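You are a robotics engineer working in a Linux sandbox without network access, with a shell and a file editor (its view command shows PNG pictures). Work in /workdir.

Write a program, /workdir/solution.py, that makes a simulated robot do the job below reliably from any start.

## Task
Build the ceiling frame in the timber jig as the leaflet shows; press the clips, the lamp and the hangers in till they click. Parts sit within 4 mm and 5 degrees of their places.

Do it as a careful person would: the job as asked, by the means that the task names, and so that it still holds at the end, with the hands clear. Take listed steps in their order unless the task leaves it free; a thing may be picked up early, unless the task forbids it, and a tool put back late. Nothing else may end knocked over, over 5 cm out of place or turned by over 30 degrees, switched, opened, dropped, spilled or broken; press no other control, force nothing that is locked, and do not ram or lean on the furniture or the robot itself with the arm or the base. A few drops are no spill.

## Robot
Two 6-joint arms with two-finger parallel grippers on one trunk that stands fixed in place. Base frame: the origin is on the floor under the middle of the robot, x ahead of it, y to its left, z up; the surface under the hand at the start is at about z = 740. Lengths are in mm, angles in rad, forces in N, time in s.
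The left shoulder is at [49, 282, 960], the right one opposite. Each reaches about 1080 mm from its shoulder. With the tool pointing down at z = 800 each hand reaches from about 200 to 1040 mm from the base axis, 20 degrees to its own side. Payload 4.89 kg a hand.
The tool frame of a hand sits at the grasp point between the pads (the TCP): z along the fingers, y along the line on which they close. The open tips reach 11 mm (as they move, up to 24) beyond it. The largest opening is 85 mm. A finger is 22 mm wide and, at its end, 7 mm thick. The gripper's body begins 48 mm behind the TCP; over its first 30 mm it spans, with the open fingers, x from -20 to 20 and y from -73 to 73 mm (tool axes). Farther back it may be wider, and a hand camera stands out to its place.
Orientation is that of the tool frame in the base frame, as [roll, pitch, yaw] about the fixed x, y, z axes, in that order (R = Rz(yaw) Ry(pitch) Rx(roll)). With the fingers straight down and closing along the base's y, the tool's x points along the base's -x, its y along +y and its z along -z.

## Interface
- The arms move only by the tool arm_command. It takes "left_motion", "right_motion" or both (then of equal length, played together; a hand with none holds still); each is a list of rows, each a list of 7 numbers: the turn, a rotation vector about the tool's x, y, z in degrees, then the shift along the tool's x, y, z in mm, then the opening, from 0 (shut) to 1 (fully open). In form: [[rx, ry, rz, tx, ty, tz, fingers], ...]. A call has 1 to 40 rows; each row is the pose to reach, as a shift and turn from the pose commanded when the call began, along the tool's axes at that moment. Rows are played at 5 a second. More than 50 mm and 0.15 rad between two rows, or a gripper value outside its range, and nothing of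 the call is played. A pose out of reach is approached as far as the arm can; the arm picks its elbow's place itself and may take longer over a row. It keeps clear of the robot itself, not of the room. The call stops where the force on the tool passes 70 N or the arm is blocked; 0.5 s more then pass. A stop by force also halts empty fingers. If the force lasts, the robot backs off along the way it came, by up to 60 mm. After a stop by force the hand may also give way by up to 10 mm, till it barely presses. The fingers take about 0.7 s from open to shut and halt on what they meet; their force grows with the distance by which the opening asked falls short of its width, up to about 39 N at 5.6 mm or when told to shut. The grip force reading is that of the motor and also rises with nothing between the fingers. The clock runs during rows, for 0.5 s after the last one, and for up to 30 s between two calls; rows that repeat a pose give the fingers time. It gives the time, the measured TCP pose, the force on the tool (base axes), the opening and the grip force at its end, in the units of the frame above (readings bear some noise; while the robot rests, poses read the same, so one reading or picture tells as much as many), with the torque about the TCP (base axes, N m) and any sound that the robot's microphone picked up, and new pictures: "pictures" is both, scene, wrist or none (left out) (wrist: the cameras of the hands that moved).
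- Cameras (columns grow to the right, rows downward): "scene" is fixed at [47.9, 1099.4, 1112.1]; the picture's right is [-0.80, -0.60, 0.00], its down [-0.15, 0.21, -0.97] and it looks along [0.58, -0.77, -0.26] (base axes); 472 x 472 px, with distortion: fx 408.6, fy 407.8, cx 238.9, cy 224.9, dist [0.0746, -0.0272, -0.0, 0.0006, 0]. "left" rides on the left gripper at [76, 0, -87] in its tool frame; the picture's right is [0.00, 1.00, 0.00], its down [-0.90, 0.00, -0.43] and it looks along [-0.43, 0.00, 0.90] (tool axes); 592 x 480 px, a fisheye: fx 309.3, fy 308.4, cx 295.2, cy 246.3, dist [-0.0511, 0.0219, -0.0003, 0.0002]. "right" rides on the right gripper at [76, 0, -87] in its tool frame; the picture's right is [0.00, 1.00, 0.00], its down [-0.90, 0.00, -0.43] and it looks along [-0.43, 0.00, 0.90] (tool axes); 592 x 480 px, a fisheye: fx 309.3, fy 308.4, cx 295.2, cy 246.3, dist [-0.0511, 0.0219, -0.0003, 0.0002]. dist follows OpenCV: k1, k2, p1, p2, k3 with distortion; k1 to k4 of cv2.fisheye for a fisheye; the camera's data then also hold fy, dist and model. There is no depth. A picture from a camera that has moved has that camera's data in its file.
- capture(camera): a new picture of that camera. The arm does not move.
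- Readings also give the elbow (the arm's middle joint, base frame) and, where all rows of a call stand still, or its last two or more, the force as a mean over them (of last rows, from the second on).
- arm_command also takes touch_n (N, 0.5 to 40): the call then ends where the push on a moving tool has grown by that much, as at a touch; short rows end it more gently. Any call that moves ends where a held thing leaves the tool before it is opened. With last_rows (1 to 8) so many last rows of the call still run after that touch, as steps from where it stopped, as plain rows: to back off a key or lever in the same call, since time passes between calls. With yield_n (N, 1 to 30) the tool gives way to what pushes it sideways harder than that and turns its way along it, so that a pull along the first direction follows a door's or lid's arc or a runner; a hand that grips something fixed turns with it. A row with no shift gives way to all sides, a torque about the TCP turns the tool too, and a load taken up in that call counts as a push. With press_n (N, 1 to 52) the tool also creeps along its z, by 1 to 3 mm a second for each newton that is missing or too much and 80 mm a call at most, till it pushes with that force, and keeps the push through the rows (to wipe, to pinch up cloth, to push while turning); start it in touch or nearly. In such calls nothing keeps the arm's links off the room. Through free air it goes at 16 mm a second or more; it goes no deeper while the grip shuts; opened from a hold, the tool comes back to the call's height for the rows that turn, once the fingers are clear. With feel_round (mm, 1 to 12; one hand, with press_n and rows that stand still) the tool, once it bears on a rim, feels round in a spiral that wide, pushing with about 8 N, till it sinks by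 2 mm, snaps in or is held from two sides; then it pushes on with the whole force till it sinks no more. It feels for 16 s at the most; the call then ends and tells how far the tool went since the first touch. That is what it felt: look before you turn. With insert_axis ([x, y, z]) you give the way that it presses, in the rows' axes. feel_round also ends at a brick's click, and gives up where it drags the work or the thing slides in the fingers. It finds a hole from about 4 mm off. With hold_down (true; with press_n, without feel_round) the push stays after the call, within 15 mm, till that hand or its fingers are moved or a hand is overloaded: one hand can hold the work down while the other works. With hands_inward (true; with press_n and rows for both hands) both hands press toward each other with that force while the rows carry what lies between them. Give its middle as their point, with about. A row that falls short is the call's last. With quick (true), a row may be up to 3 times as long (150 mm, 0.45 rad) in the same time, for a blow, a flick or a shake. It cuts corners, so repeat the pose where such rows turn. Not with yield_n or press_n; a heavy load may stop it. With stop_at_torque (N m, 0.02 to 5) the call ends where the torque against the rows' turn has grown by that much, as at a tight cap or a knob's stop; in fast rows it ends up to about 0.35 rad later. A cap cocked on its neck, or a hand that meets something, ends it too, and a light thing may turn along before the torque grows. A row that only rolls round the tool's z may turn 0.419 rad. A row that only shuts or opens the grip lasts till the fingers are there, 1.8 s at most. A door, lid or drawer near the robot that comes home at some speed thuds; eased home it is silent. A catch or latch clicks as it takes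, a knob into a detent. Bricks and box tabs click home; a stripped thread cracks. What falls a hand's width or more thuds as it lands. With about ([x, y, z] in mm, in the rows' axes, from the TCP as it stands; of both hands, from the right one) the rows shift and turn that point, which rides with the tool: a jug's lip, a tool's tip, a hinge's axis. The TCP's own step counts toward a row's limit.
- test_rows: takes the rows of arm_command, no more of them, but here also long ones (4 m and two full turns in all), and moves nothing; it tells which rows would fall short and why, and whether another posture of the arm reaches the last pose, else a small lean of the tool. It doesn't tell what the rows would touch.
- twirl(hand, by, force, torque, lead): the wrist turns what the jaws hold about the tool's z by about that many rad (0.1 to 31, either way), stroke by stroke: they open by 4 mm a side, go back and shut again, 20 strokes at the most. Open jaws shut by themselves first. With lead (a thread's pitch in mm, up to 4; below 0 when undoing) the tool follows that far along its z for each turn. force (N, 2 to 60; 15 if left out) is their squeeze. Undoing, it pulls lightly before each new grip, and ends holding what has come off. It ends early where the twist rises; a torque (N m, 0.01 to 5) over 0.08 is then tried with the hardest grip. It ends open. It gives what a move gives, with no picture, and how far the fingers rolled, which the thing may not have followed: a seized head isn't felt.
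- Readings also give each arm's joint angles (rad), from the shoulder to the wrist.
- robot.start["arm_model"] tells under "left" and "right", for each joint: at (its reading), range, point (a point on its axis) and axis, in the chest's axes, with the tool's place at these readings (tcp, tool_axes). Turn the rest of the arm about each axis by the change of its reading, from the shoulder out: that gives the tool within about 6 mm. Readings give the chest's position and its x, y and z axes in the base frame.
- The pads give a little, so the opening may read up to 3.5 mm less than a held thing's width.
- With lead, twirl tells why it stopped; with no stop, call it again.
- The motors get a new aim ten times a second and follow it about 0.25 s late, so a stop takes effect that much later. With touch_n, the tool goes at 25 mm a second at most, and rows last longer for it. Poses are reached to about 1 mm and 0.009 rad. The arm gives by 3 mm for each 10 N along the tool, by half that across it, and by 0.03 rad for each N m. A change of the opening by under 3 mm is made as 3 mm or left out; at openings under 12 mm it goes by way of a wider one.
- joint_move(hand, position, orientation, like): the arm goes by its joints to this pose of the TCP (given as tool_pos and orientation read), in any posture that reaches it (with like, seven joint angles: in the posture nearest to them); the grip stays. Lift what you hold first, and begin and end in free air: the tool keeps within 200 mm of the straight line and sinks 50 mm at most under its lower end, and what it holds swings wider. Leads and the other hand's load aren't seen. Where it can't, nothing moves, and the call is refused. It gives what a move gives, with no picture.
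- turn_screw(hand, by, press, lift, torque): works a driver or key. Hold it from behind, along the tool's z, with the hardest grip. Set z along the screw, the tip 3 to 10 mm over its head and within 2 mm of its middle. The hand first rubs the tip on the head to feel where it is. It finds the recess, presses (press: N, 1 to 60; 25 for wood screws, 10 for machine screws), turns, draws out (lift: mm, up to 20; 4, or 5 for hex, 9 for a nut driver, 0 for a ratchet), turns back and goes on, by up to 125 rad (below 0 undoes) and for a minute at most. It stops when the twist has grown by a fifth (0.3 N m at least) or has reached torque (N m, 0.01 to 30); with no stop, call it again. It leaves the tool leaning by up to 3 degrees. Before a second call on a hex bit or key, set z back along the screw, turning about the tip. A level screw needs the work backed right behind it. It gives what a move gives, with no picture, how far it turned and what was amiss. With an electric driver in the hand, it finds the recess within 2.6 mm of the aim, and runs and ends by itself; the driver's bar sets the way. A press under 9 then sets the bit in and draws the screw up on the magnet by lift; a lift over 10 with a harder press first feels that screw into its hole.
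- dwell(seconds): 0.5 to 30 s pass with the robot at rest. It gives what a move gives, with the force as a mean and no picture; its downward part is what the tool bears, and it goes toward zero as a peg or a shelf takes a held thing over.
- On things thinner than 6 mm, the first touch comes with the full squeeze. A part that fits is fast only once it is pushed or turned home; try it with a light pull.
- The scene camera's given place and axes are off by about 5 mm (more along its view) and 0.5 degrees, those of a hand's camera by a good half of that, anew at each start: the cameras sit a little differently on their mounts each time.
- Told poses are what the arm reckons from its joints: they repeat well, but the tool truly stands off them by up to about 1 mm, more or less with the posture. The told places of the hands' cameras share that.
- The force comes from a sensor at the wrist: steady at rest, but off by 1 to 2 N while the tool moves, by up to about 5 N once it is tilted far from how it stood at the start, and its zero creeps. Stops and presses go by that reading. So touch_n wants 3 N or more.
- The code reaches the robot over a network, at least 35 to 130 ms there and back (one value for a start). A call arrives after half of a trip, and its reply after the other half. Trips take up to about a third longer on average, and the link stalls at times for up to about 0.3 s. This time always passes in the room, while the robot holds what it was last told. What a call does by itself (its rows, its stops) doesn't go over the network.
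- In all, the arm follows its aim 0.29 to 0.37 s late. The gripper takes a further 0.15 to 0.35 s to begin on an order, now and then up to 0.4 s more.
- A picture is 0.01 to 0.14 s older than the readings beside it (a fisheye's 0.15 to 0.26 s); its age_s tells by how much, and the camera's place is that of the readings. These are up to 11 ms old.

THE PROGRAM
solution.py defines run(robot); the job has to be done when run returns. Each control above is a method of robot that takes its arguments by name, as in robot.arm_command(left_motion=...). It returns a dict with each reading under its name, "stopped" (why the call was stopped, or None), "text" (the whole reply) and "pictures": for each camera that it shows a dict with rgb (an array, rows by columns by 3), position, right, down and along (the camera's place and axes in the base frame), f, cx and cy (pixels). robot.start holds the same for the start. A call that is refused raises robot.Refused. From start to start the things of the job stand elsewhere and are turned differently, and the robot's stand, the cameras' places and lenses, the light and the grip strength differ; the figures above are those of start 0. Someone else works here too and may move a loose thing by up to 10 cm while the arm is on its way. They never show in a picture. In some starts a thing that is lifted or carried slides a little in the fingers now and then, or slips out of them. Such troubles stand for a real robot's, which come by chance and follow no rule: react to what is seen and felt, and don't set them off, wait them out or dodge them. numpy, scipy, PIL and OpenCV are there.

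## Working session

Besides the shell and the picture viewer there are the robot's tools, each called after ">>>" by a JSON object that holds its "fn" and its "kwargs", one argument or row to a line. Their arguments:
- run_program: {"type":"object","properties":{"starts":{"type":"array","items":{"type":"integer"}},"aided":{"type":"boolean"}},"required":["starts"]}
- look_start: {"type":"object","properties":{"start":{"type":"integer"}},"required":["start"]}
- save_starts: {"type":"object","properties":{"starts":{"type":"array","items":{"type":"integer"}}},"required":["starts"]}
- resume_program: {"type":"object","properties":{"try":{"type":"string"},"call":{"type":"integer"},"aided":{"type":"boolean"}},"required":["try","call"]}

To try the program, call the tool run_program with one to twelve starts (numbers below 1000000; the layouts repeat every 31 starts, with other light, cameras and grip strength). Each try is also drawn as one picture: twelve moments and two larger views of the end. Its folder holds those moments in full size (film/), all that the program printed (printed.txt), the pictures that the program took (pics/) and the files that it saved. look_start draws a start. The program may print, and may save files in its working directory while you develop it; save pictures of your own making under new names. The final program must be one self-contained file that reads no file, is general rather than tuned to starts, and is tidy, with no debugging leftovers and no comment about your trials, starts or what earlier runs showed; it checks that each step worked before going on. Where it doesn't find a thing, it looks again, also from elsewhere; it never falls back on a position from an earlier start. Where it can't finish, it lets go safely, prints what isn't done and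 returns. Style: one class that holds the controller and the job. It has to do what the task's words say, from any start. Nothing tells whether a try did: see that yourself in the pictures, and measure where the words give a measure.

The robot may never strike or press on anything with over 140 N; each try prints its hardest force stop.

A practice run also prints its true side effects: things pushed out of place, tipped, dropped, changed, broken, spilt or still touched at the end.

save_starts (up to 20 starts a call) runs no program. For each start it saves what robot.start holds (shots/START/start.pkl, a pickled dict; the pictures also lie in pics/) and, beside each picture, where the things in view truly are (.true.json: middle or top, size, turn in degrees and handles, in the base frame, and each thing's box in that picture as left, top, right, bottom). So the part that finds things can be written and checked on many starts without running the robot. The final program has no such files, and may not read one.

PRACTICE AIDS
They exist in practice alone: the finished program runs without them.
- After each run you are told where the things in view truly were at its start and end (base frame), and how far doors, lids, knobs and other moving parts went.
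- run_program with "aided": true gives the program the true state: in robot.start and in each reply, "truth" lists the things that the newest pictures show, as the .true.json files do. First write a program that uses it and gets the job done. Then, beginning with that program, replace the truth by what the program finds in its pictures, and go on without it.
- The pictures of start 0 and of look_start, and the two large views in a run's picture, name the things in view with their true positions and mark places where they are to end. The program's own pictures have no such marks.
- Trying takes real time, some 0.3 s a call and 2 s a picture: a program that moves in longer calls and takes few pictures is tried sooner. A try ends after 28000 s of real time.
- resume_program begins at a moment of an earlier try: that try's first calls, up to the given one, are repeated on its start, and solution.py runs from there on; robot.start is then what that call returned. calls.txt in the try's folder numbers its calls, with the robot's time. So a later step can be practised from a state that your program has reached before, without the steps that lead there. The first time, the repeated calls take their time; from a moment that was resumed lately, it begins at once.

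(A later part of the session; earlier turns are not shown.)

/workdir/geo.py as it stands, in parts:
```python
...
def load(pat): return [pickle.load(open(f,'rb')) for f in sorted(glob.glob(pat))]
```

View /workdir/v/a.png

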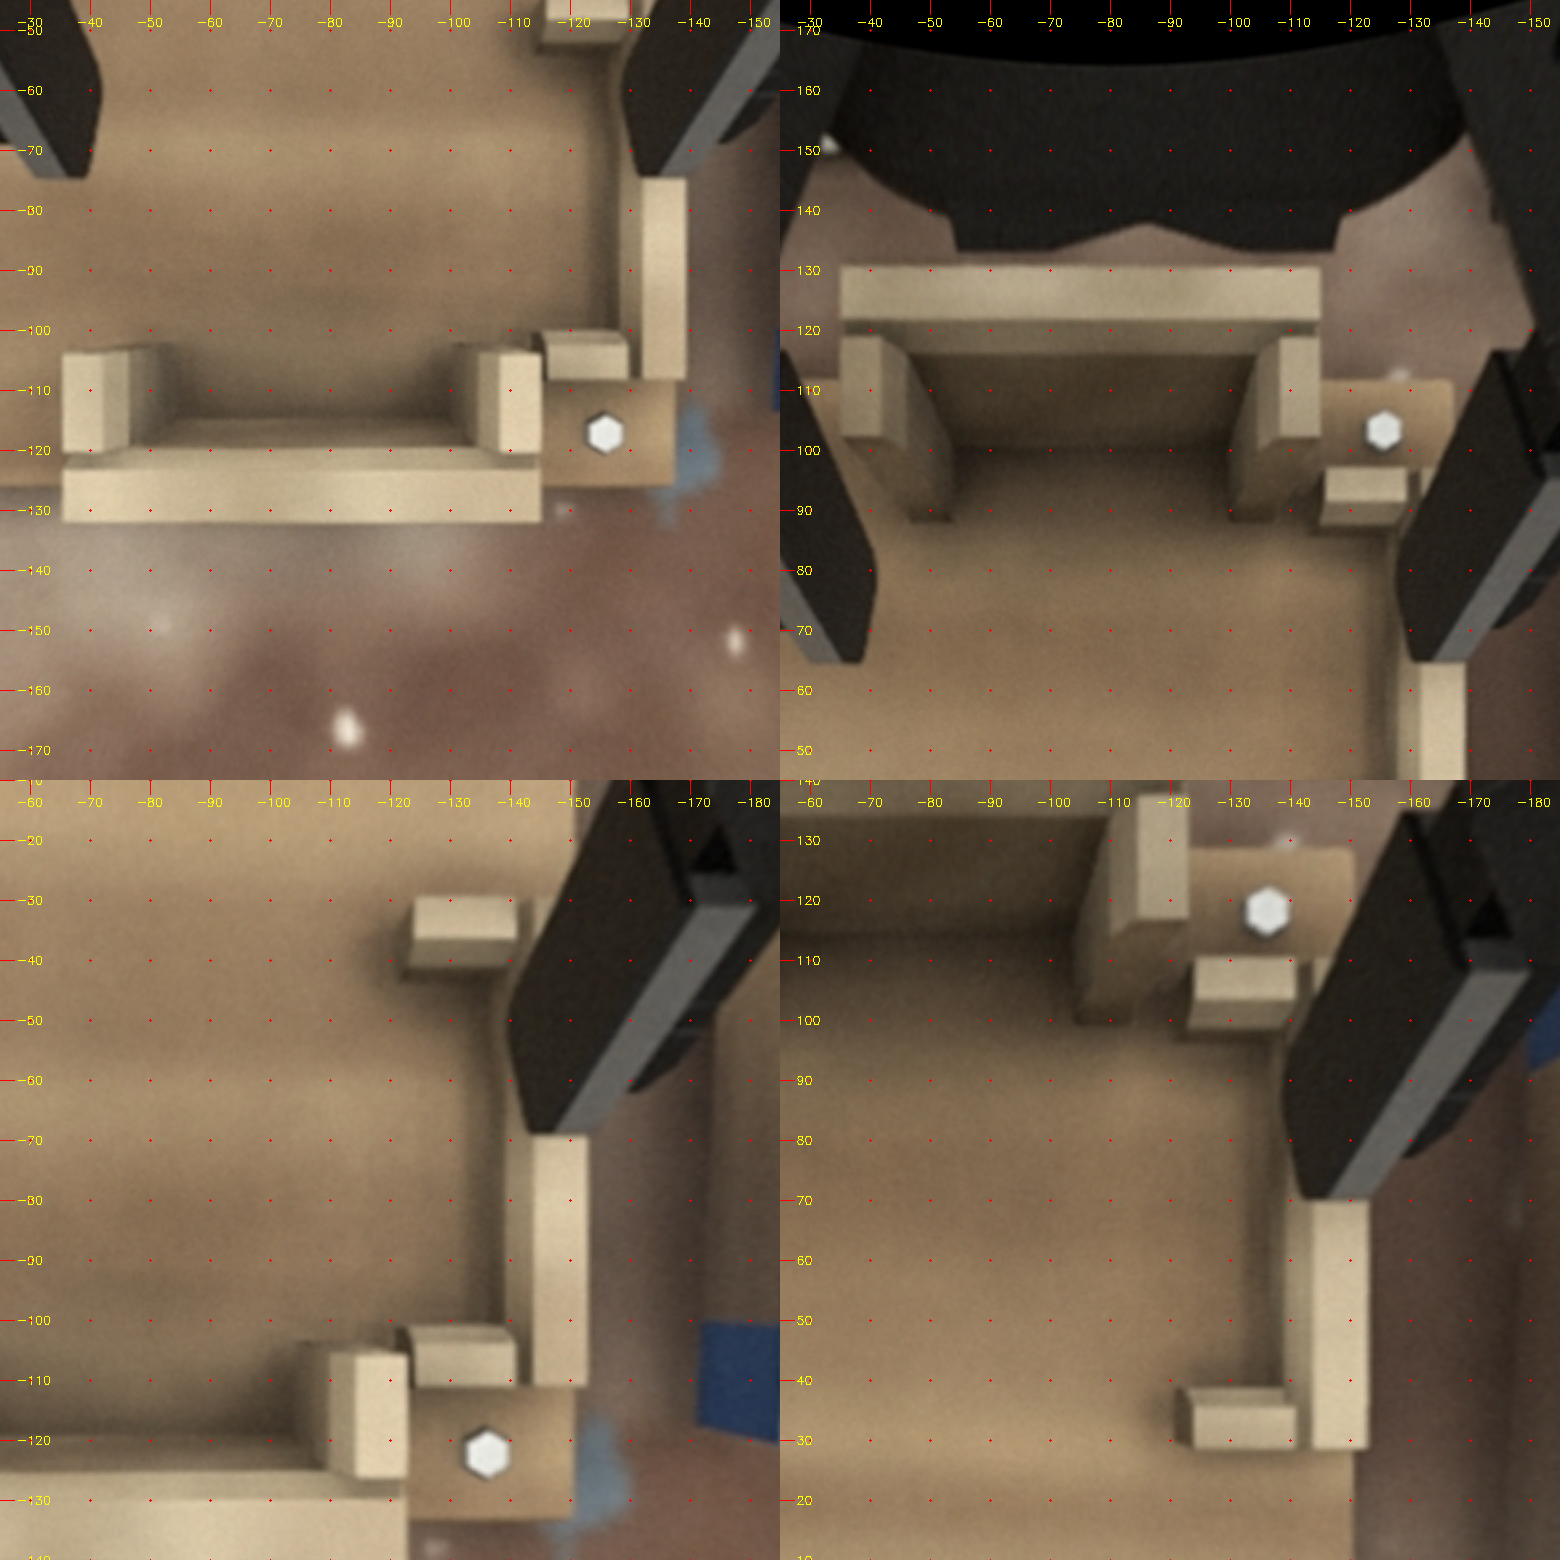

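```bash
cd /workdir; mkdir -p src; cat > src/a_geom.py <<'E'
import itertools
from types import SimpleNamespace as Record

import cv2
import numpy as np
from scipy.spatial import ConvexHull
from scipy.spatial.transform import Rotation

UP = np.array([0.0, 0.0, 1.0])


# ---------------------------------------------------------------- poses (4 x 4 matrices, mm and degrees)

def shift(x=0.0, y=0.0, z=0.0):
    pose = np.eye(4)
    pose[:3, 3] = x, y, z
    return pose


def turn(axis, degrees):
    pose = np.eye(4)
    i, j = {"x": (1, 2), "y": (2, 0), "z": (0, 1)}[axis]
    c, s = np.cos(np.radians(degrees)), np.sin(np.radians(degrees))
    pose[i, i], pose[i, j], pose[j, i], pose[j, j] = c, -s, s, c
    return pose


def nudge(vector):
    """The pose of a shift and a rotation vector, given as six numbers."""
    pose = shift(*vector[:3])
    pose[:3, :3] = Rotation.from_rotvec(np.array(vector[3:], float), degrees=True).as_matrix()
    return pose


def as_nudge(pose):
    return np.r_[pose[:3, 3], Rotation.from_matrix(pose[:3, :3]).as_rotvec(degrees=True)]


def inverse(pose):
    result = np.eye(4)
    result[:3, :3] = pose[:3, :3].T
    result[:3, 3] = -pose[:3, 3] @ pose[:3, :3]
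    return result


def apply(pose, points):
    return np.asarray(points, float) @ pose[:3, :3].T + pose[:3, 3]


def unit(vectors):
    return vectors / (np.linalg.norm(vectors, axis=-1, keepdims=True) + 1e-12)


def apart(a, b):
    """Distance and angle between two poses."""
    step = as_nudge(inverse(a) @ b)
    return np.linalg.norm(step[:3]), np.linalg.norm(step[3:])


# ---------------------------------------------------------------- shapes made of convex pieces

def box(xs, ys, zs):
    return np.array(list(itertools.product(xs, ys, zs)), float)


def prism(axis, span, outline):
    """A convex outline drawn out along x, y or z."""
    return np.array([np.insert(np.array(p, float), "xyz".index(axis), s) for p in outline for s in span])


def barrel(rings, sides=20):
    """A body of revolution about z through (radius, height) rings."""
    angles = np.arange(sides) * 2 * np.pi / sides
    return np.array([(r * np.cos(a), r * np.sin(a), z) for r, z in rings for a in angles])


def hoop(inner, outer, zs, sides=20):
    """The convex segments of a ring about z."""
    angles = np.arange(sides + 1) * 2 * np.pi / sides
    return [np.array([(r * np.cos(a), r * np.sin(a), z) for r in (inner, outer) for a in angles[k:k + 2] for z in zs])
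            for k in range(sides)]


def mirrored(corners, axes):
    signs = itertools.product(*[(1, -1) if a in axes else (1,) for a in "xyz"])
    return [corners * s for s in signs]


def shape(spacing=4.0, **pieces):
    """Face planes and edge samples of convex pieces, which are listed under their colours."""
    planes, colours, firsts, edges, corners = [], [], [], [], []
    for colour, solids in pieces.items():
        for solid in solids:
            hull = ConvexHull(solid)
            faces = np.unique(hull.equations.round(6) + 0.0, axis=0)
            firsts.append(len(planes))
            planes.extend(faces)
            colours.extend([colour] * len(faces))
            corners.append(solid)
            on_face = np.abs(solid @ faces[:, :3].T + faces[:, 3]) < 1e-3
            for i, j in np.argwhere(np.triu(on_face.T.astype(int) @ on_face, 1) >= 2):
                a, b = solid[on_face[:, i] & on_face[:, j]][[0, -1]]
                length = np.linalg.norm(b - a)
                if length > 2.5:
                    count = int(np.ceil(length / spacing))
                    edges.extend(np.r_[a + (b - a) * (k + 0.5) / count, (b - a) / length, faces[i, :3], faces[j, :3]]
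                                 for k in range(count))
    edges = np.array(edges)
    return Record(planes=np.array(planes), colours=np.array(colours), firsts=np.array(firsts), pieces=corners,
                  corners=np.vstack(corners), points=edges[:, :3], along=edges[:, 3:6], sides=(edges[:, 6:9], edges[:, 9:]))


def cast(body, origins, rays):
    """How far each ray runs till it meets the shape (inf if never), and the face that it meets."""
    normals = body.planes[:, :3].astype(np.float32)
    slope = rays.astype(np.float32) @ normals.T
    slope[slope == 0] = 1e-9
    reach = -(np.float32(origins) @ normals.T + np.float32(body.planes[:, 3])) / slope
    entries = np.where(slope < 0, reach, -np.inf)
    enter = np.maximum.reduceat(entries, body.firsts, axis=1)
    leave = np.minimum.reduceat(np.where(slope > 0, reach, np.inf), body.firsts, axis=1)
    depth = np.where((enter < leave) & (enter > 0), enter, np.inf).min(axis=1)
    return depth, (entries == depth[:, None]).argmax(axis=1)


# ---------------------------------------------------------------- the fisheye cameras

def project(lens, points):
    """Pixels of points given in the camera's frame."""
    radius = np.hypot(points[..., 0], points[..., 1]) + 1e-9
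    angle = np.arctan2(radius, points[..., 2])
    scale = angle * np.polyval(np.r_[lens.dist[::-1], 1.0], angle * angle) / radius
    return points[..., :2] * scale[..., None] * lens.focal + lens.centre


def sample(image, pixels):
    pixels = np.float32(pixels)
    return cv2.remap(image, pixels[..., 0], pixels[..., 1], cv2.INTER_LINEAR)


def outline(body, eye):
    """The edge samples of a shape that show from a point given in its frame."""
    facing = [np.einsum("ij,ij->i", side, eye - body.points) > 0 for side in body.sides]
    sharp = np.einsum("ij,ij->i", *body.sides) < 0.85
    index = np.flatnonzero((facing[0] != facing[1]) | (facing[0] & sharp))
    sight = body.points[index] - eye
    distance = np.linalg.norm(sight, axis=1)
    across = unit(np.cross(sight, body.along[index]))
    (near_a, face_a), (near_b, face_b) = [cast(body, eye, unit(sight + side * across)) for side in (-0.2, 0.2)]
    hidden = np.minimum(near_a, near_b) < distance - 2.5
    plane_a, plane_b = body.planes[face_a], body.planes[face_b]
    seam = ((np.maximum(near_a, near_b) < distance + 2.5) & (body.colours[face_a] == body.colours[face_b])
            & (np.einsum("ij,ij->i", plane_a[:, :3], plane_b[:, :3]) > 0.85))
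    return index[~hidden & ~seam]
E
cat > dv.py <<'E'
# dev helpers
import sys,pickle,glob
sys.path.insert(0,'/workdir/src')
from a_geom import *
from PIL import Image
from scipy.optimize import least_squares
np.set_printoptions(precision=2,suppress=True,linewidth=220)
def mkview(p):
    cam=np.eye(4);U,_,V=np.linalg.svd(np.array([p['right'],p['down'],p['along']]).T);cam[:3,:3]=U@V;cam[:3,3]=p['position']
    return Record(rgb=p['rgb'],told=cam,pose=cam,dist=np.array(p['dist']),focal=np.array([p['f'],p['fy']]),centre=np.array([p['cx'],p['cy']]),
      tone=cv2.GaussianBlur(np.sqrt(p['rgb'].astype(np.float32))*16,(0,0),0.7))
def loadv(pat): return [mkview(pickle.load(open(f,'rb'))['pic']) for f in sorted(glob.glob(pat))]
def overlay(v,items,scale=3,crop=None,rot=2,gam=.8,size=None):
    im=cv2.resize((255*(v.rgb/255.)**gam).astype(np.uint8),None,fx=scale,fy=scale,interpolation=cv2.INTER_CUBIC);allp=[]
    for body,pose in items:
        T=inverse(v.pose)@pose;i=outline(body,inverse(T)[:3,3]);uv=(project(v,apply(T,body.points[i]))+.5)*scale-.5;allp.append(uv)
        for u in uv:
            if np.abs(u).max()<5000: cv2.circle(im,tuple(np.round(u*16).astype(int).tolist()),20,(255,0,0),-1,cv2.LINE_AA,4)
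    if size:
        a=allp[0];c=((a.min(0)+a.max(0))/2).astype(int);im=np.pad(im,((size,size),(size,size),(0,0)));c=np.clip(c,0,np.array(v.rgb.shape[1::-1])*scale).astype(int)+size;im=im[c[1]-size//2:c[1]+size//2,c[0]-size//2:c[0]+size//2]
    return np.rot90(im,rot).copy()
def grid(ims,cols,out='v/a.png'):
    h=max(i.shape[0] for i in ims);w=max(i.shape[1] for i in ims)
    W=np.zeros((h*((len(ims)+cols-1)//cols),w*cols,3),np.uint8)
    for k,i in enumerate(ims): W[k//cols*h:k//cols*h+i.shape[0],k%cols*w:k%cols*w+i.shape[1]]=i
    Image.fromarray(W).save('/workdir/'+out)
E
cat > dims.py <<'E'
from dv import *
def jig(d):
    b,lo,hi=d['board'],d['low'],d['high'];c=d['ch'];cz=d['cz']
    w=[box((-d['bx'],d['bx']),(-d['by'],d['by']),(0,b))]
    p,o=d['p'],d['o']
    w+=mirrored(prism('x',(70-o,70+o),[(d['le'],b),(d['le'],lo-cz),(d['le']+c,lo),(d['leo'],lo),(d['leo'],b)]),'xy')
    w+=mirrored(prism('y',(75-o,75+o),[(d['be'],b),(d['be'],hi-cz),(d['be']+c,hi),(d['beo'],hi),(d['beo'],b)]),'xy')
    for s in(1,-1):
        w+=mirrored(prism('y',(d['ls'],d['le']),[(70+s*p,b),(70+s*p,lo-cz),(70+s*(p+c),lo),(70+s*o,lo),(70+s*o,b)]),'xy')
        w+=mirrored(prism('x',(d['bs'],d['be']),[(75+s*p,b),(75+s*p,hi-cz),(75+s*(p+c),hi),(75+s*o,hi),(75+s*o,b)]),'xy')
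    bolt=barrel([(d['br'],b),(d['br'],d['bz'])],6)+(d['box'],d['boy'],0)
    return dict(wood=w,steel=mirrored(bolt,'xy'))
JIG=dict(board=10,low=26,high=52,ch=3,cz=5,bx=135,by=155,p=31,o=41,le=141,leo=153,be=121,beo=133,ls=123,bs=103,br=4.6,bz=13,box=124,boy=140)
def blue(d):
    L=120;t=d['t'];w=d['w'];h=d['h']
    def u(xs): return [box(xs,(-w,w),(0,t))]+mirrored(box(xs,(w-t,w),(t,h-t)),'y')+mirrored(box(xs,(w-d['lip'],w),(h-t,h)),'y')
    e=d['L']-d['e']
    return dict(steel=u((-e,e)),blue=u((e,d['L']))+u((-d['L'],-e)))
BLUE=dict(t=1.5,w=30,h=27,lip=5,e=20,L=120)
def clip(d):
    a,b,h,t=d['a'],d['b'],d['h'],d['t']
    return dict(yellow=[box((-a,a),(-b,b),(h-t,h))]+mirrored(box((a-t,a),(-b,b),(d['s'],h-t)),'x')+mirrored(prism('x',(a-t,a),[(s*y,z) for s in(1,-1) for y,z in((d['b2'],d['s']),(d['b2'],d['s2']),(d['b3'],0))]),'x'))
CLIP=dict(a=33.5,b=27,h=40.5,t=2,s=12,b2=23.5,s2=5,b3=19)
def bracket(d):
    return dict(white=[box((-d['a'],d['a']),(-d['b'],d['b']),(d['z0'],d['z1']))]+mirrored(box((-d['la'],d['la']),(d['lb0'],d['lb']),(0,d['z0'])),'y')+hoop(d['ri'],d['ro'],(d['z1'],d['h']),24))
BRACKET=dict(a=40,b=50,z0=10,z1=12,la=37,lb0=46,lb=48,ri=24,ro=28,h=26)
def lamp(d):
    return dict(steel=[barrel([(d['r0'],0),(d['r'],d['z0']),(d['r'],d['z1'])],24)],black=[barrel([(d['rf'],d['z1']),(d['rf'],d['z2'])],24),barrel([(d['rb'],d['z2']),(d['rb'],d['h'])],24)])
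LAMP=dict(r0=19,r=23,z0=5,z1=35,rf=27,z2=39,rb=22,h=69)
def hanger(d):
    a=d['a']
    foot=prism('x',(-a,a),[(s*y,z) for s in(1,-1) for y,z in((d['f0'],0),(d['f1'],d['fz']),(d['f1'],d['z0']))])
    eye=[apply(shift(0,0,d['ez'])@turn('x',90),p) for p in hoop(d['ei'],d['eo'],(-1.8,1.8),12)]
    return dict(black=[foot],steel=[box((-a,a),(-d['pw'],d['pw']),(d['z0'],d['z1'])),box((-a,a),(-d['b'],d['b']),(d['z2'],d['z3']))]+mirrored(box((-a,a),(d['g'],d['b']),(d['z1'],d['z2'])),'y')+[barrel([(d['rr'],d['z3']),(d['rr'],d['ez']-d['eo'])],12)]+eye,
        green=[box((-d['ga'],d['ga']),(-d['g'],d['g']),(d['z1'],d['z2']))])
HANGER=dict(a=16,f0=19,f1=25,fz=8,z0=14,z1=16,pw=28,b=17,g=15,z2=53,z3=55,ga=15,rr=2.5,ez=110,ei=6,eo=10)
def edgepts(build,d):
    # fixed sampling: edges by vertex pairs
    P=build(d);return np.vstack([s for v in P.values() for s in v])
def bary(body):
    # each edge sample as a blend of two corners
    C=body.corners;out=[]
    offs=np.cumsum([0]+[len(p) for p in body.pieces]);k=0
    for p,t in zip(body.points,body.along):
        while True:
            Q=body.pieces[k]-p;s=Q@t;on=np.linalg.norm(Q-s[:,None]*t,axis=1)<1e-3
            if (on&(s<0)).any() and (on&(s>0)).any(): break
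            k+=1
        a=np.flatnonzero(on&(s<0))[0];b=np.flatnonzero(on&(s>0))[0];out.append((offs[k]+a,offs[k]+b,-s[a]/(s[b]-s[a])))
    o=np.array(out);return o[:,0].astype(int),o[:,1].astype(int),o[:,2:]
def match(v,body,pose,R,dark):
    T=inverse(v.pose)@pose;i=outline(body,inverse(T)[:3,3]);uv=project(v,apply(T,body.points[i]));t=unit(project(v,apply(T,body.points[i]+.5*body.along[i]))-uv);n=t[:,::-1]*(1,-1)
    s=np.arange(-R-1,R+1.01,.25);pr=sample(v.tone,uv[:,None]+s[None,:,None]*n[:,None]);g=np.linalg.norm(pr[:,6:]-pr[:,:-6],axis=2);s=s[3:-3]
    pk=(g[:,1:-1]>=g[:,:-2])&(g[:,1:-1]>=g[:,2:]);sc=np.where(pk,g[:,1:-1]*np.exp(-(s[1:-1]/R)**2),0);k=sc.argmax(1)
    ok=(sc.max(1)>9)&(uv>8).all(1)&(uv<(584,472)).all(1)&(np.linalg.norm(uv-v.centre,axis=1)<320)
    if dark: ok&=pr.mean(2).min(1)>dark
    return i[ok],(uv+s[1:-1][k,None]*n)[ok],n[ok]
def solve(objs,cams,Rs=(8,5,3,2,2,1.5),free=True,calib=True):
    # objs: Record(build,d,free,pose,dof,views,dark); cams: dict name->6vec
    for R in Rs:
        M=[]
        for o in objs:
            body=shape(3,**o.build(o.d));o.body=body;a,b,w=bary(body)
            for v in o.views:
                v.pose=v.told@nudge(cams[v.cam]+v.own);i,uv,n=match(v,body,o.pose,R,o.dark);M.append((o,v,a[i],b[i],w[i],uv,n))
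        V=list({id(v):v for o in objs for v in o.views}.values())
        def unpack(x):
            k=0;C={};O={};W={}
            for c in cams: C[c]=cams[c]+x[k:k+6]*calib;k+=6
            for v in V: W[id(v)]=v.own+np.r_[x[k:k+3],0,0,0];k+=3
            for o in objs:
                dx=np.zeros(6);dx[o.dof]=x[k:k+len(o.dof)];k+=len(o.dof);d=dict(o.d)
                for f in (o.free if free else []): d[f]+=x[k];k+=1
                T=o.pose.copy();T[:3,:3]=nudge(dx)[:3,:3]@T[:3,:3];T[:3,3]+=dx[:3];O[id(o)]=(T,d)
            return C,O,W,k
        def res(x):
            C,O,W,_=unpack(x);r=[];P={id(o):apply(O[id(o)][0],edgepts(o.build,O[id(o)][1])) for o in objs}
            for o,v,a,b,w,uv,n in M:
                p=P[id(o)];p=p[a]*(1-w)+p[b]*w;r.append(((project(v,apply(inverse(v.told@nudge(C[v.cam]+W[id(v)])),p))-uv)*n).sum(1))
            return np.concatenate(r+[x*.3]+[C[c]/(3,3,3,.3,.3,.3) for c in C]+[W[k][:3]*4 for k in W])
        n=unpack(np.zeros(999))[3];x=np.zeros(n)
        r0=res(x);J=np.array([(res(np.eye(n)[k]*.01)-r0)/.01 for k in range(n)]).T;m=sum(len(e[2]) for e in M)
        for _ in range(8):
            r=r0+J@x;w=1/(1+(r/(R/4))**2);w[m:]=1;x=np.linalg.solve(J.T@(J*w[:,None]),-J.T@(w*r0))
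        C,O,W,_=unpack(x);cams.update(C)
        for v in V: v.own=W[id(v)]
        for o in objs: o.pose,o.d=O[id(o)]
    for o in objs:
        o.body=shape(3,**o.build(o.d))
        for v in o.views: v.pose=v.told@nudge(cams[v.cam]+v.own)
        print(o.build.__name__,as_nudge(o.pose),{k:round(float(x),1) for k,x in o.d.items()})
    print(cams,np.median(np.abs(r[:m])))
if __name__=='__main__':
    S=loadv('runs/005_start0/snap*.pkl')
    for k,v in enumerate(S): v.cam='L' if k<15 else 'R';v.own=np.zeros(6)
    cams=dict(L=np.array([-.7,-.5,3.3,-.36,.23,-.26]),R=np.zeros(6))
    J=Record(build=jig,d=dict(JIG),free=list(JIG),pose=shift(586.3,98.6,740),dof=[0,1,5],views=S[:8],dark=105)
    H=Record(build=hanger,d=dict(HANGER),free=[k for k in HANGER if k!='a'],pose=shift(605,326,756)@turn('z',-28)@turn('y',90)@shift(0,0,-60),dof=[0,1,5],views=S[8:12],dark=0)
    Bl=Record(build=blue,d=dict(BLUE),free=['t','lip','e'],pose=shift(616,589,740)@turn('z',136),dof=[0,1,5],views=S[13:15],dark=105)
    Bk=Record(build=bracket,d=dict(BRACKET),free=[k for k in BRACKET if k not in 'ab'],pose=shift(652,-261,740)@turn('z',99),dof=[0,1,5],views=S[15:18],dark=0)
    C=Record(build=clip,d=dict(CLIP),free=list(CLIP),pose=shift(625,-390,740)@turn('z',84),dof=[0,1,5],views=S[22:25],dark=0)
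    Lm=Record(build=lamp,d=dict(LAMP),free=list(LAMP),pose=shift(795,-327,767)@turn('z',-92)@turn('y',83)@shift(0,0,-35),dof=[0,1,2,3,4,5],views=S[18:22],dark=0)
    objs=[J,H,Bl,Bk,C,Lm]
    solve(objs,cams,Rs=(10,8,5,3),free=False);solve(objs,cams,Rs=(5,4,3,3,2,2))
    pickle.dump([(o.d,o.pose) for o in objs]+[cams],open('dims.pkl','wb'))
    grid([overlay(v,[(o.body,o.pose)],2.2,size=470) for o in (H,Bk,C,Lm) for v in o.views]+[overlay(S[14],[(Bl.body,Bl.pose)],1,size=470)],4)
    grid([overlay(v,[(J.body,J.pose)],1.6) for v in (S[2],S[5])],2,'v/b.png')
E
time python3 dims.py
```

```text
jig [585.82 100.92 740.     0.     0.    -0.02] {'board': 10.0, 'low': 26.0, 'high': 52.0, 'ch': 3.0, 'cz': 5.0, 'bx': 135.0, 'by': 155.0, 'p': 31.0, 'o': 41.0, 'le': 141.0, 'leo': 153.0, 'be': 121.0, 'beo': 133.0, 'ls': 123.0, 'bs': 103.0, 'br': 4.6, 'bz': 13.0, 'box': 124.0, 'boy': 140.0}
hanger [552.2  355.77 756.    21.85  88.06 -21.85] {'a': 16.0, 'f0': 19.0, 'f1': 25.0, 'fz': 8.0, 'z0': 14.0, 'z1': 16.0, 'pw': 28.0, 'b': 17.0, 'g': 15.0, 'z2': 53.0, 'z3': 55.0, 'ga': 15.0, 'rr': 2.5, 'ez': 110.0, 'ei': 6.0, 'eo': 10.0}
blue [615.77 591.54 740.     0.     0.   136.35] {'t': 1.5, 'w': 30.0, 'h': 27.0, 'lip': 5.0, 'e': 20.0, 'L': 120.0}
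bracket [ 653.52 -262.23  740.      0.      0.     99.3 ] {'a': 40.0, 'b': 50.0, 'z0': 10.0, 'z1': 12.0, 'la': 37.0, 'lb0': 46.0, 'lb': 48.0, 'ri': 24.0, 'ro': 28.0, 'h': 26.0}
clip [ 626.53 -390.95  740.      0.      0.     84.14] {'a': 33.5, 'b': 27.0, 'h': 40.5, 't': 2.0, 's': 12.0, 'b2': 23.5, 's2': 5.0, 'b3': 19.0}
lamp [ 797.89 -291.7   763.16   67.8    56.6   -65.28] {'r0': 19.0, 'r': 23.0, 'z0': 5.0, 'z1': 35.0, 'rf': 27.0, 'z2': 39.0, 'rb': 22.0, 'h': 69.0}
{'L': array([ 1.58,  0.07,  1.64, -0.19,  0.17, -0.29]), 'R': array([ 0.28,  0.47, -0.64, -0.22,  0.03, -0.14])} 0.5985768871289072
jig [585.55 101.03 740.     0.     0.    -0.04] {'board': 12.9, 'low': 25.7, 'high': 52.9, 'ch': 2.9, 'cz': 6.2, 'bx': 136.3, 'by': 156.3, 'p': 30.9, 'o': 40.9, 'le': 140.9, 'leo': 153.1, 'be': 120.8, 'beo': 132.9, 'ls': 124.0, 'bs': 104.0, 'br': 4.0, 'bz': 14.5, 'box': 124.2, 'boy': 140.3}
hanger [551.67 355.29 756.    21.84  88.06 -21.84] {'a': 16.0, 'f0': 19.2, 'f1': 23.3, 'fz': 6.9, 'z0': 13.9, 'z1': 16.5, 'pw': 28.0, 'b': 16.2, 'g': 14.6, 'z2': 52.6, 'z3': 52.6, 'ga': 15.9, 'rr': 1.7, 'ez': 110.7, 'ei': 8.8, 'eo': 9.0}
blue [615.25 591.63 740.     0.     0.   136.34] {'t': 0.2, 'w': 30.0, 'h': 27.0, 'lip': 5.9, 'e': 20.1, 'L': 120.0}
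bracket [ 653.79 -262.25  740.      0.      0.     99.24] {'a': 40.0, 'b': 50.0, 'z0': 11.1, 'z1': 10.9, 'la': 36.0, 'lb0': 47.3, 'lb': 49.6, 'ri': 23.2, 'ro': 27.7, 'h': 25.8}
clip [ 626.22 -391.09  740.      0.      0.     84.19] {'a': 32.5, 'b': 26.8, 'h': 39.4, 't': 0.0, 's': 11.2, 'b2': 23.0, 's2': 5.5, 'b3': 18.3}
lamp [ 799.3  -292.47  764.31   69.44   56.93  -63.25] {'r0': 14.0, 'r': 22.3, 'z0': 4.0, 'z1': 34.2, 'rf': 25.0, 'z2': 38.3, 'rb': 22.7, 'h': 67.9}
{'L': array([ 1.77, -0.43,  1.49, -0.29,  0.15, -0.26]), 'R': array([ 0.08, -0.13,  1.48, -0.34,  0.1 , -0.04])} 0.25000062513453264
real	0m15.880s
user	0m19.556s
sys	0m0.331s
```

View /workdir/v/a.png

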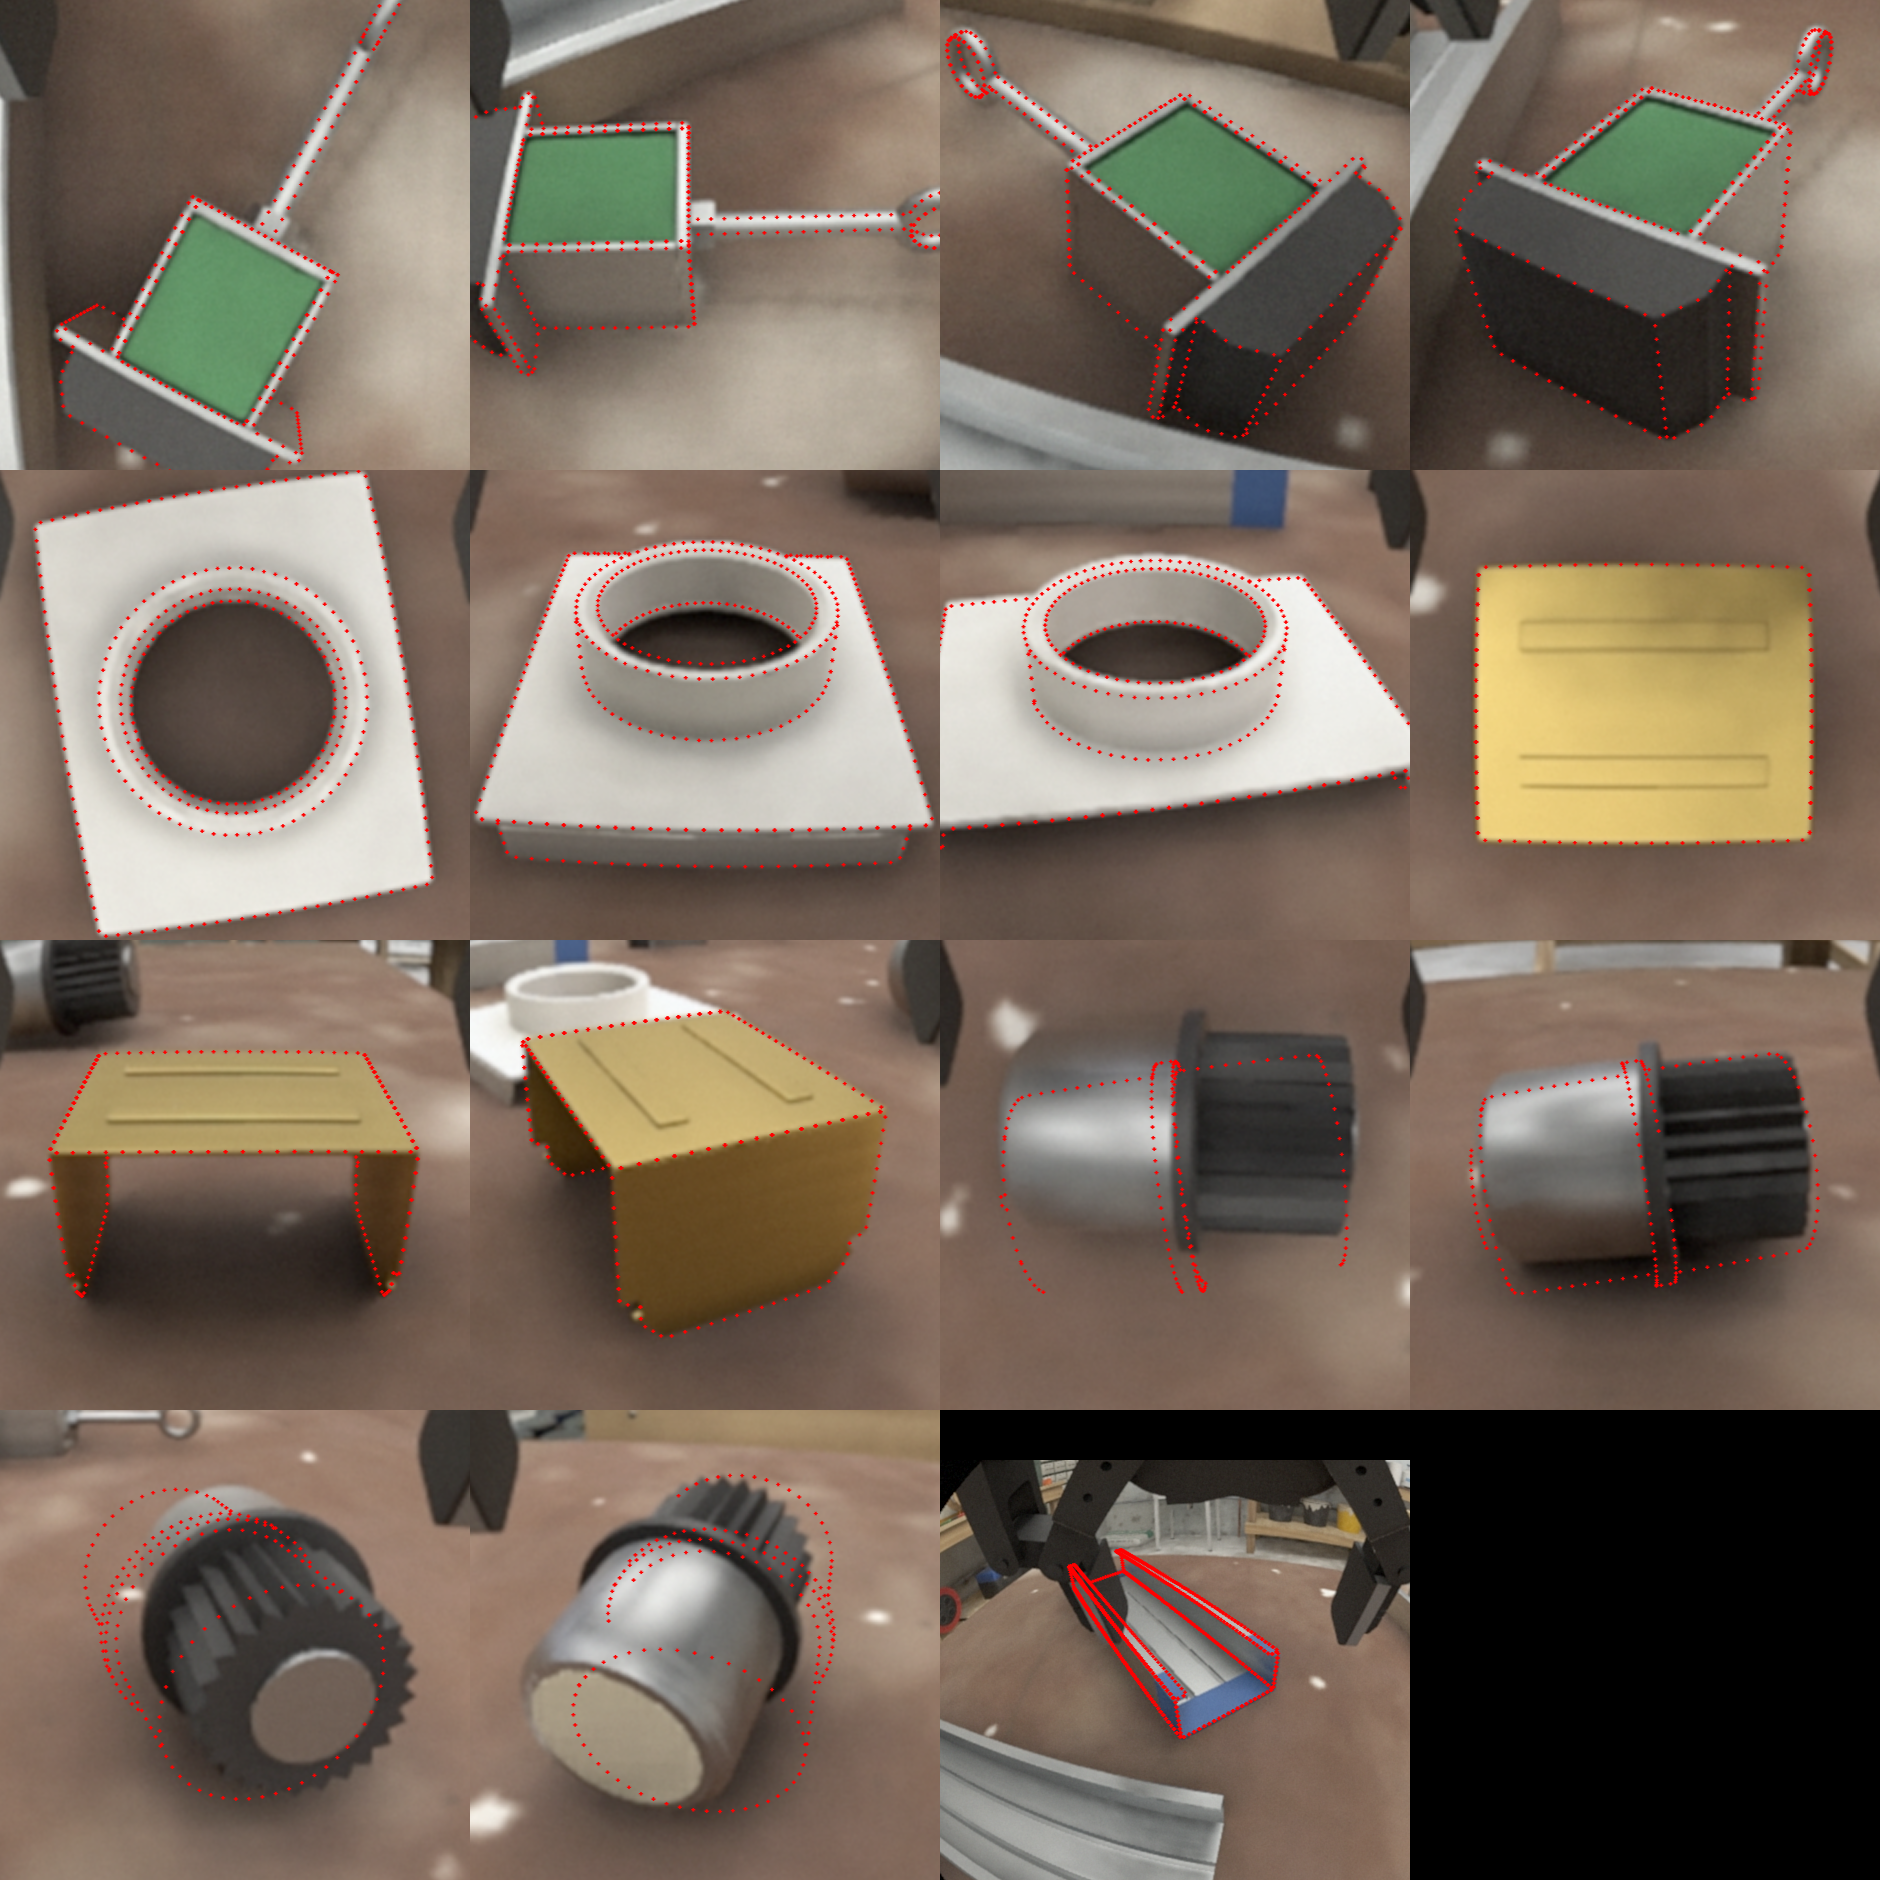

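```bash
cd /workdir; cat > t2.py <<'E'
from dims import *
S=loadv('runs/005_start0/snap*.pkl')
for k,v in enumerate(S): v.cam='L' if k<15 else 'R';v.own=np.zeros(6)
cams=pickle.load(open('dims.pkl','rb'))[-1]
Lm=Record(build=lamp,d=dict(LAMP),free=list(LAMP),pose=shift(807,-330,766)@turn('z',-99)@turn('y',83)@shift(0,0,-35),dof=[0,1,2,3,4,5],views=S[18:22],dark=0)
solve([Lm],cams,Rs=(12,10,8,5,3),free=False,calib=False);solve([Lm],cams,Rs=(5,4,3,3,2,2),calib=False)
print(apply(Lm.pose,[0,0,35]),np.degrees(np.arccos(Lm.pose[2,2])))
grid([overlay(v,[(Lm.body,Lm.pose)],2,size=400) for v in Lm.views],4)
E
python3 t2.py
cat > src/b_arm.py <<'E'


# ---------------------------------------------------------------- the arms

HANDS = ("left", "right")
DOWN = turn("y", 180)
MIRROR = np.diag([1.0, -1.0, 1.0, 1.0])
SHOULDER = np.array([60.0, 420.0, 960.0])
UPPER_ARM, FOREARM, SIDE_STEP, WRIST, TOOL = 425.0, 392.0, 134.0, 100.0, 242.0
JOINT_LOW = np.array([-2.9, -1.55, 0.16, -1.08, 0.35, -2.95])
JOINT_HIGH = np.array([2.9, 1.9, 2.55, 4.7, 2.8, 2.95])
FULL_OPENING = 85.0


def posture(hand, poses):
    """Joint angles, whether they are allowed, and the arm's skeleton for tool poses. The right arm mirrors the left."""
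    poses = np.reshape(poses, (-1, 4, 4))
    if hand == "right":
        poses = MIRROR @ poses @ MIRROR
    tool_x, tool_z = poses[:, :3, 0], poses[:, :3, 2]
    wrist = poses[:, :3, 3] - TOOL * tool_z - SHOULDER
    heading = np.arctan2(wrist[:, 1], wrist[:, 0]) + np.arcsin(np.minimum(SIDE_STEP / np.hypot(*wrist[:, :2].T), 1))
    ahead = np.stack([np.cos(heading), np.sin(heading), 0 * heading], axis=1)
    aside = np.cross(UP, ahead)
    pitch = np.arctan2(-(tool_z * ahead).sum(1), -tool_z[:, 2])
    link = np.cos(pitch)[:, None] * ahead - np.sin(pitch)[:, None] * UP
    knuckle = wrist - WRIST * link
    out, up = (knuckle * ahead).sum(1), knuckle[:, 2]
    bend = np.arccos(np.clip((out ** 2 + up ** 2 - UPPER_ARM ** 2 - FOREARM ** 2) / (2 * UPPER_ARM * FOREARM), -1, 1))
    lean = np.arctan2(out, up) - np.arctan2(FOREARM * np.sin(bend), UPPER_ARM + FOREARM * np.cos(bend))
    swing = np.arccos(np.clip(-(tool_z * aside).sum(1), -1, 1))
    roll = np.arctan2((tool_x * np.cross(tool_z, link)).sum(1), -(tool_x * link).sum(1))
    joints = np.stack([-heading, lean, bend, lean + bend - pitch, swing, roll], axis=1)
    elbow = UPPER_ARM * (np.sin(lean)[:, None] * ahead + np.cos(lean)[:, None] * UP)
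    forearm_end = knuckle + 127 * aside
    skeleton = [wrist, (wrist + knuckle) / 2, knuckle, knuckle + 63 * aside, forearm_end]
    skeleton += [forearm_end + (elbow - forearm_end) * s for s in np.linspace(1 / 6, 1, 6)]
    skeleton = (np.stack(skeleton, axis=1) + SHOULDER) * (1, 1 if hand == "left" else -1, 1)
    return joints, ((joints > JOINT_LOW) & (joints < JOINT_HIGH)).all(axis=1), skeleton


def tool_axes(hand, joints):
    """The tool's orientation at these joint angles."""
    heading, lean, bend, wrist, swing, roll = np.degrees(joints)
    pose = (turn("z", -heading) @ turn("y", lean + bend - wrist) @ turn("x", swing - 90) @ DOWN @ turn("z", -roll))
    return pose if hand == "left" else MIRROR @ pose @ MIRROR


def tip_reach(opening):
    """How far the fingertips stand beyond the TCP."""
    return np.sqrt(57.5 ** 2 - (opening / 2 - 5.7) ** 2) - 33.0
E
cat > t3.py <<'E'
exec(open('src/a_geom.py').read()+open('src/b_arm.py').read())
import pickle,re
for s in (0,5):
    st=pickle.load(open(f'shots/{s}/start.pkl','rb'))
    for h in HANDS:
        T=shift(*st[h+'_tool_pos']);T[:3,:3]=Rotation.from_euler('xyz',st[h+'_orientation']).as_matrix()
        q,ok,sk=posture(h,T);print(q.round(3),ok,st[h+'_joint angles'],sk[0,-1].round(),st[h+'_elbow'])
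        T2=T@nudge([0,0,0,20,-30,50]);print(np.abs(tool_axes(h,posture(h,T2)[0][0])-T2)[:3,:3].max())
E
python3 t3.py
```

```text
lamp [ 813.62 -295.48  763.39   69.6    64.45  -79.81] {'r0': 19.0, 'r': 23.0, 'z0': 5.0, 'z1': 35.0, 'rf': 27.0, 'z2': 39.0, 'rb': 22.0, 'h': 69.0}
{'L': array([ 1.77, -0.43,  1.49, -0.29,  0.15, -0.26]), 'R': array([ 0.08, -0.13,  1.48, -0.34,  0.1 , -0.04])} 0.5083077603253563
lamp [ 813.72 -295.67  763.11   69.95   60.89  -78.9 ] {'r0': 19.4, 'r': 23.0, 'z0': 2.6, 'z1': 35.7, 'rf': 26.5, 'z2': 39.5, 'rb': 21.6, 'h': 68.9}
{'L': array([ 1.77, -0.43,  1.49, -0.29,  0.15, -0.26]), 'R': array([ 0.08, -0.13,  1.48, -0.34,  0.1 , -0.04])} 0.2939171792469875
[ 808.71 -330.08  767.12] 83.42346488088782
[[0.077 0.394 1.433 1.827 1.571 0.077]] [ True] [0.077, 0.394, 0.0, 1.433, 1.827, 1.571, 0.077] [ 223.  407. 1352.] [221.9, 400.9, 1352.0]
3.3306690738754696e-16
[[-0.114  0.223  1.68   1.905  1.571 -0.115]] [ True] [-0.113, 0.223, 0.0, 1.679, 1.904, 1.571, -0.113] [ 154. -431. 1374.] [154.8, -424.0, 1373.7]
4.718447854656915e-16
[[ 0.122 -0.042  1.748  1.707  1.57   0.121]] [ True] [0.122, -0.042, 0.0, 1.747, 1.707, 1.571, 0.122] [  42.  422. 1385.] [42.1, 415.0, 1384.9]
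3.3306690738754696e-16
[[0.004 0.201 1.615 1.818 1.571 0.006]] [ True] [0.003, 0.201, 0.0, 1.614, 1.817, 1.571, 0.005] [ 145. -420. 1376.] [145.0, -413.1, 1375.9]
2.220446049250313e-16
```

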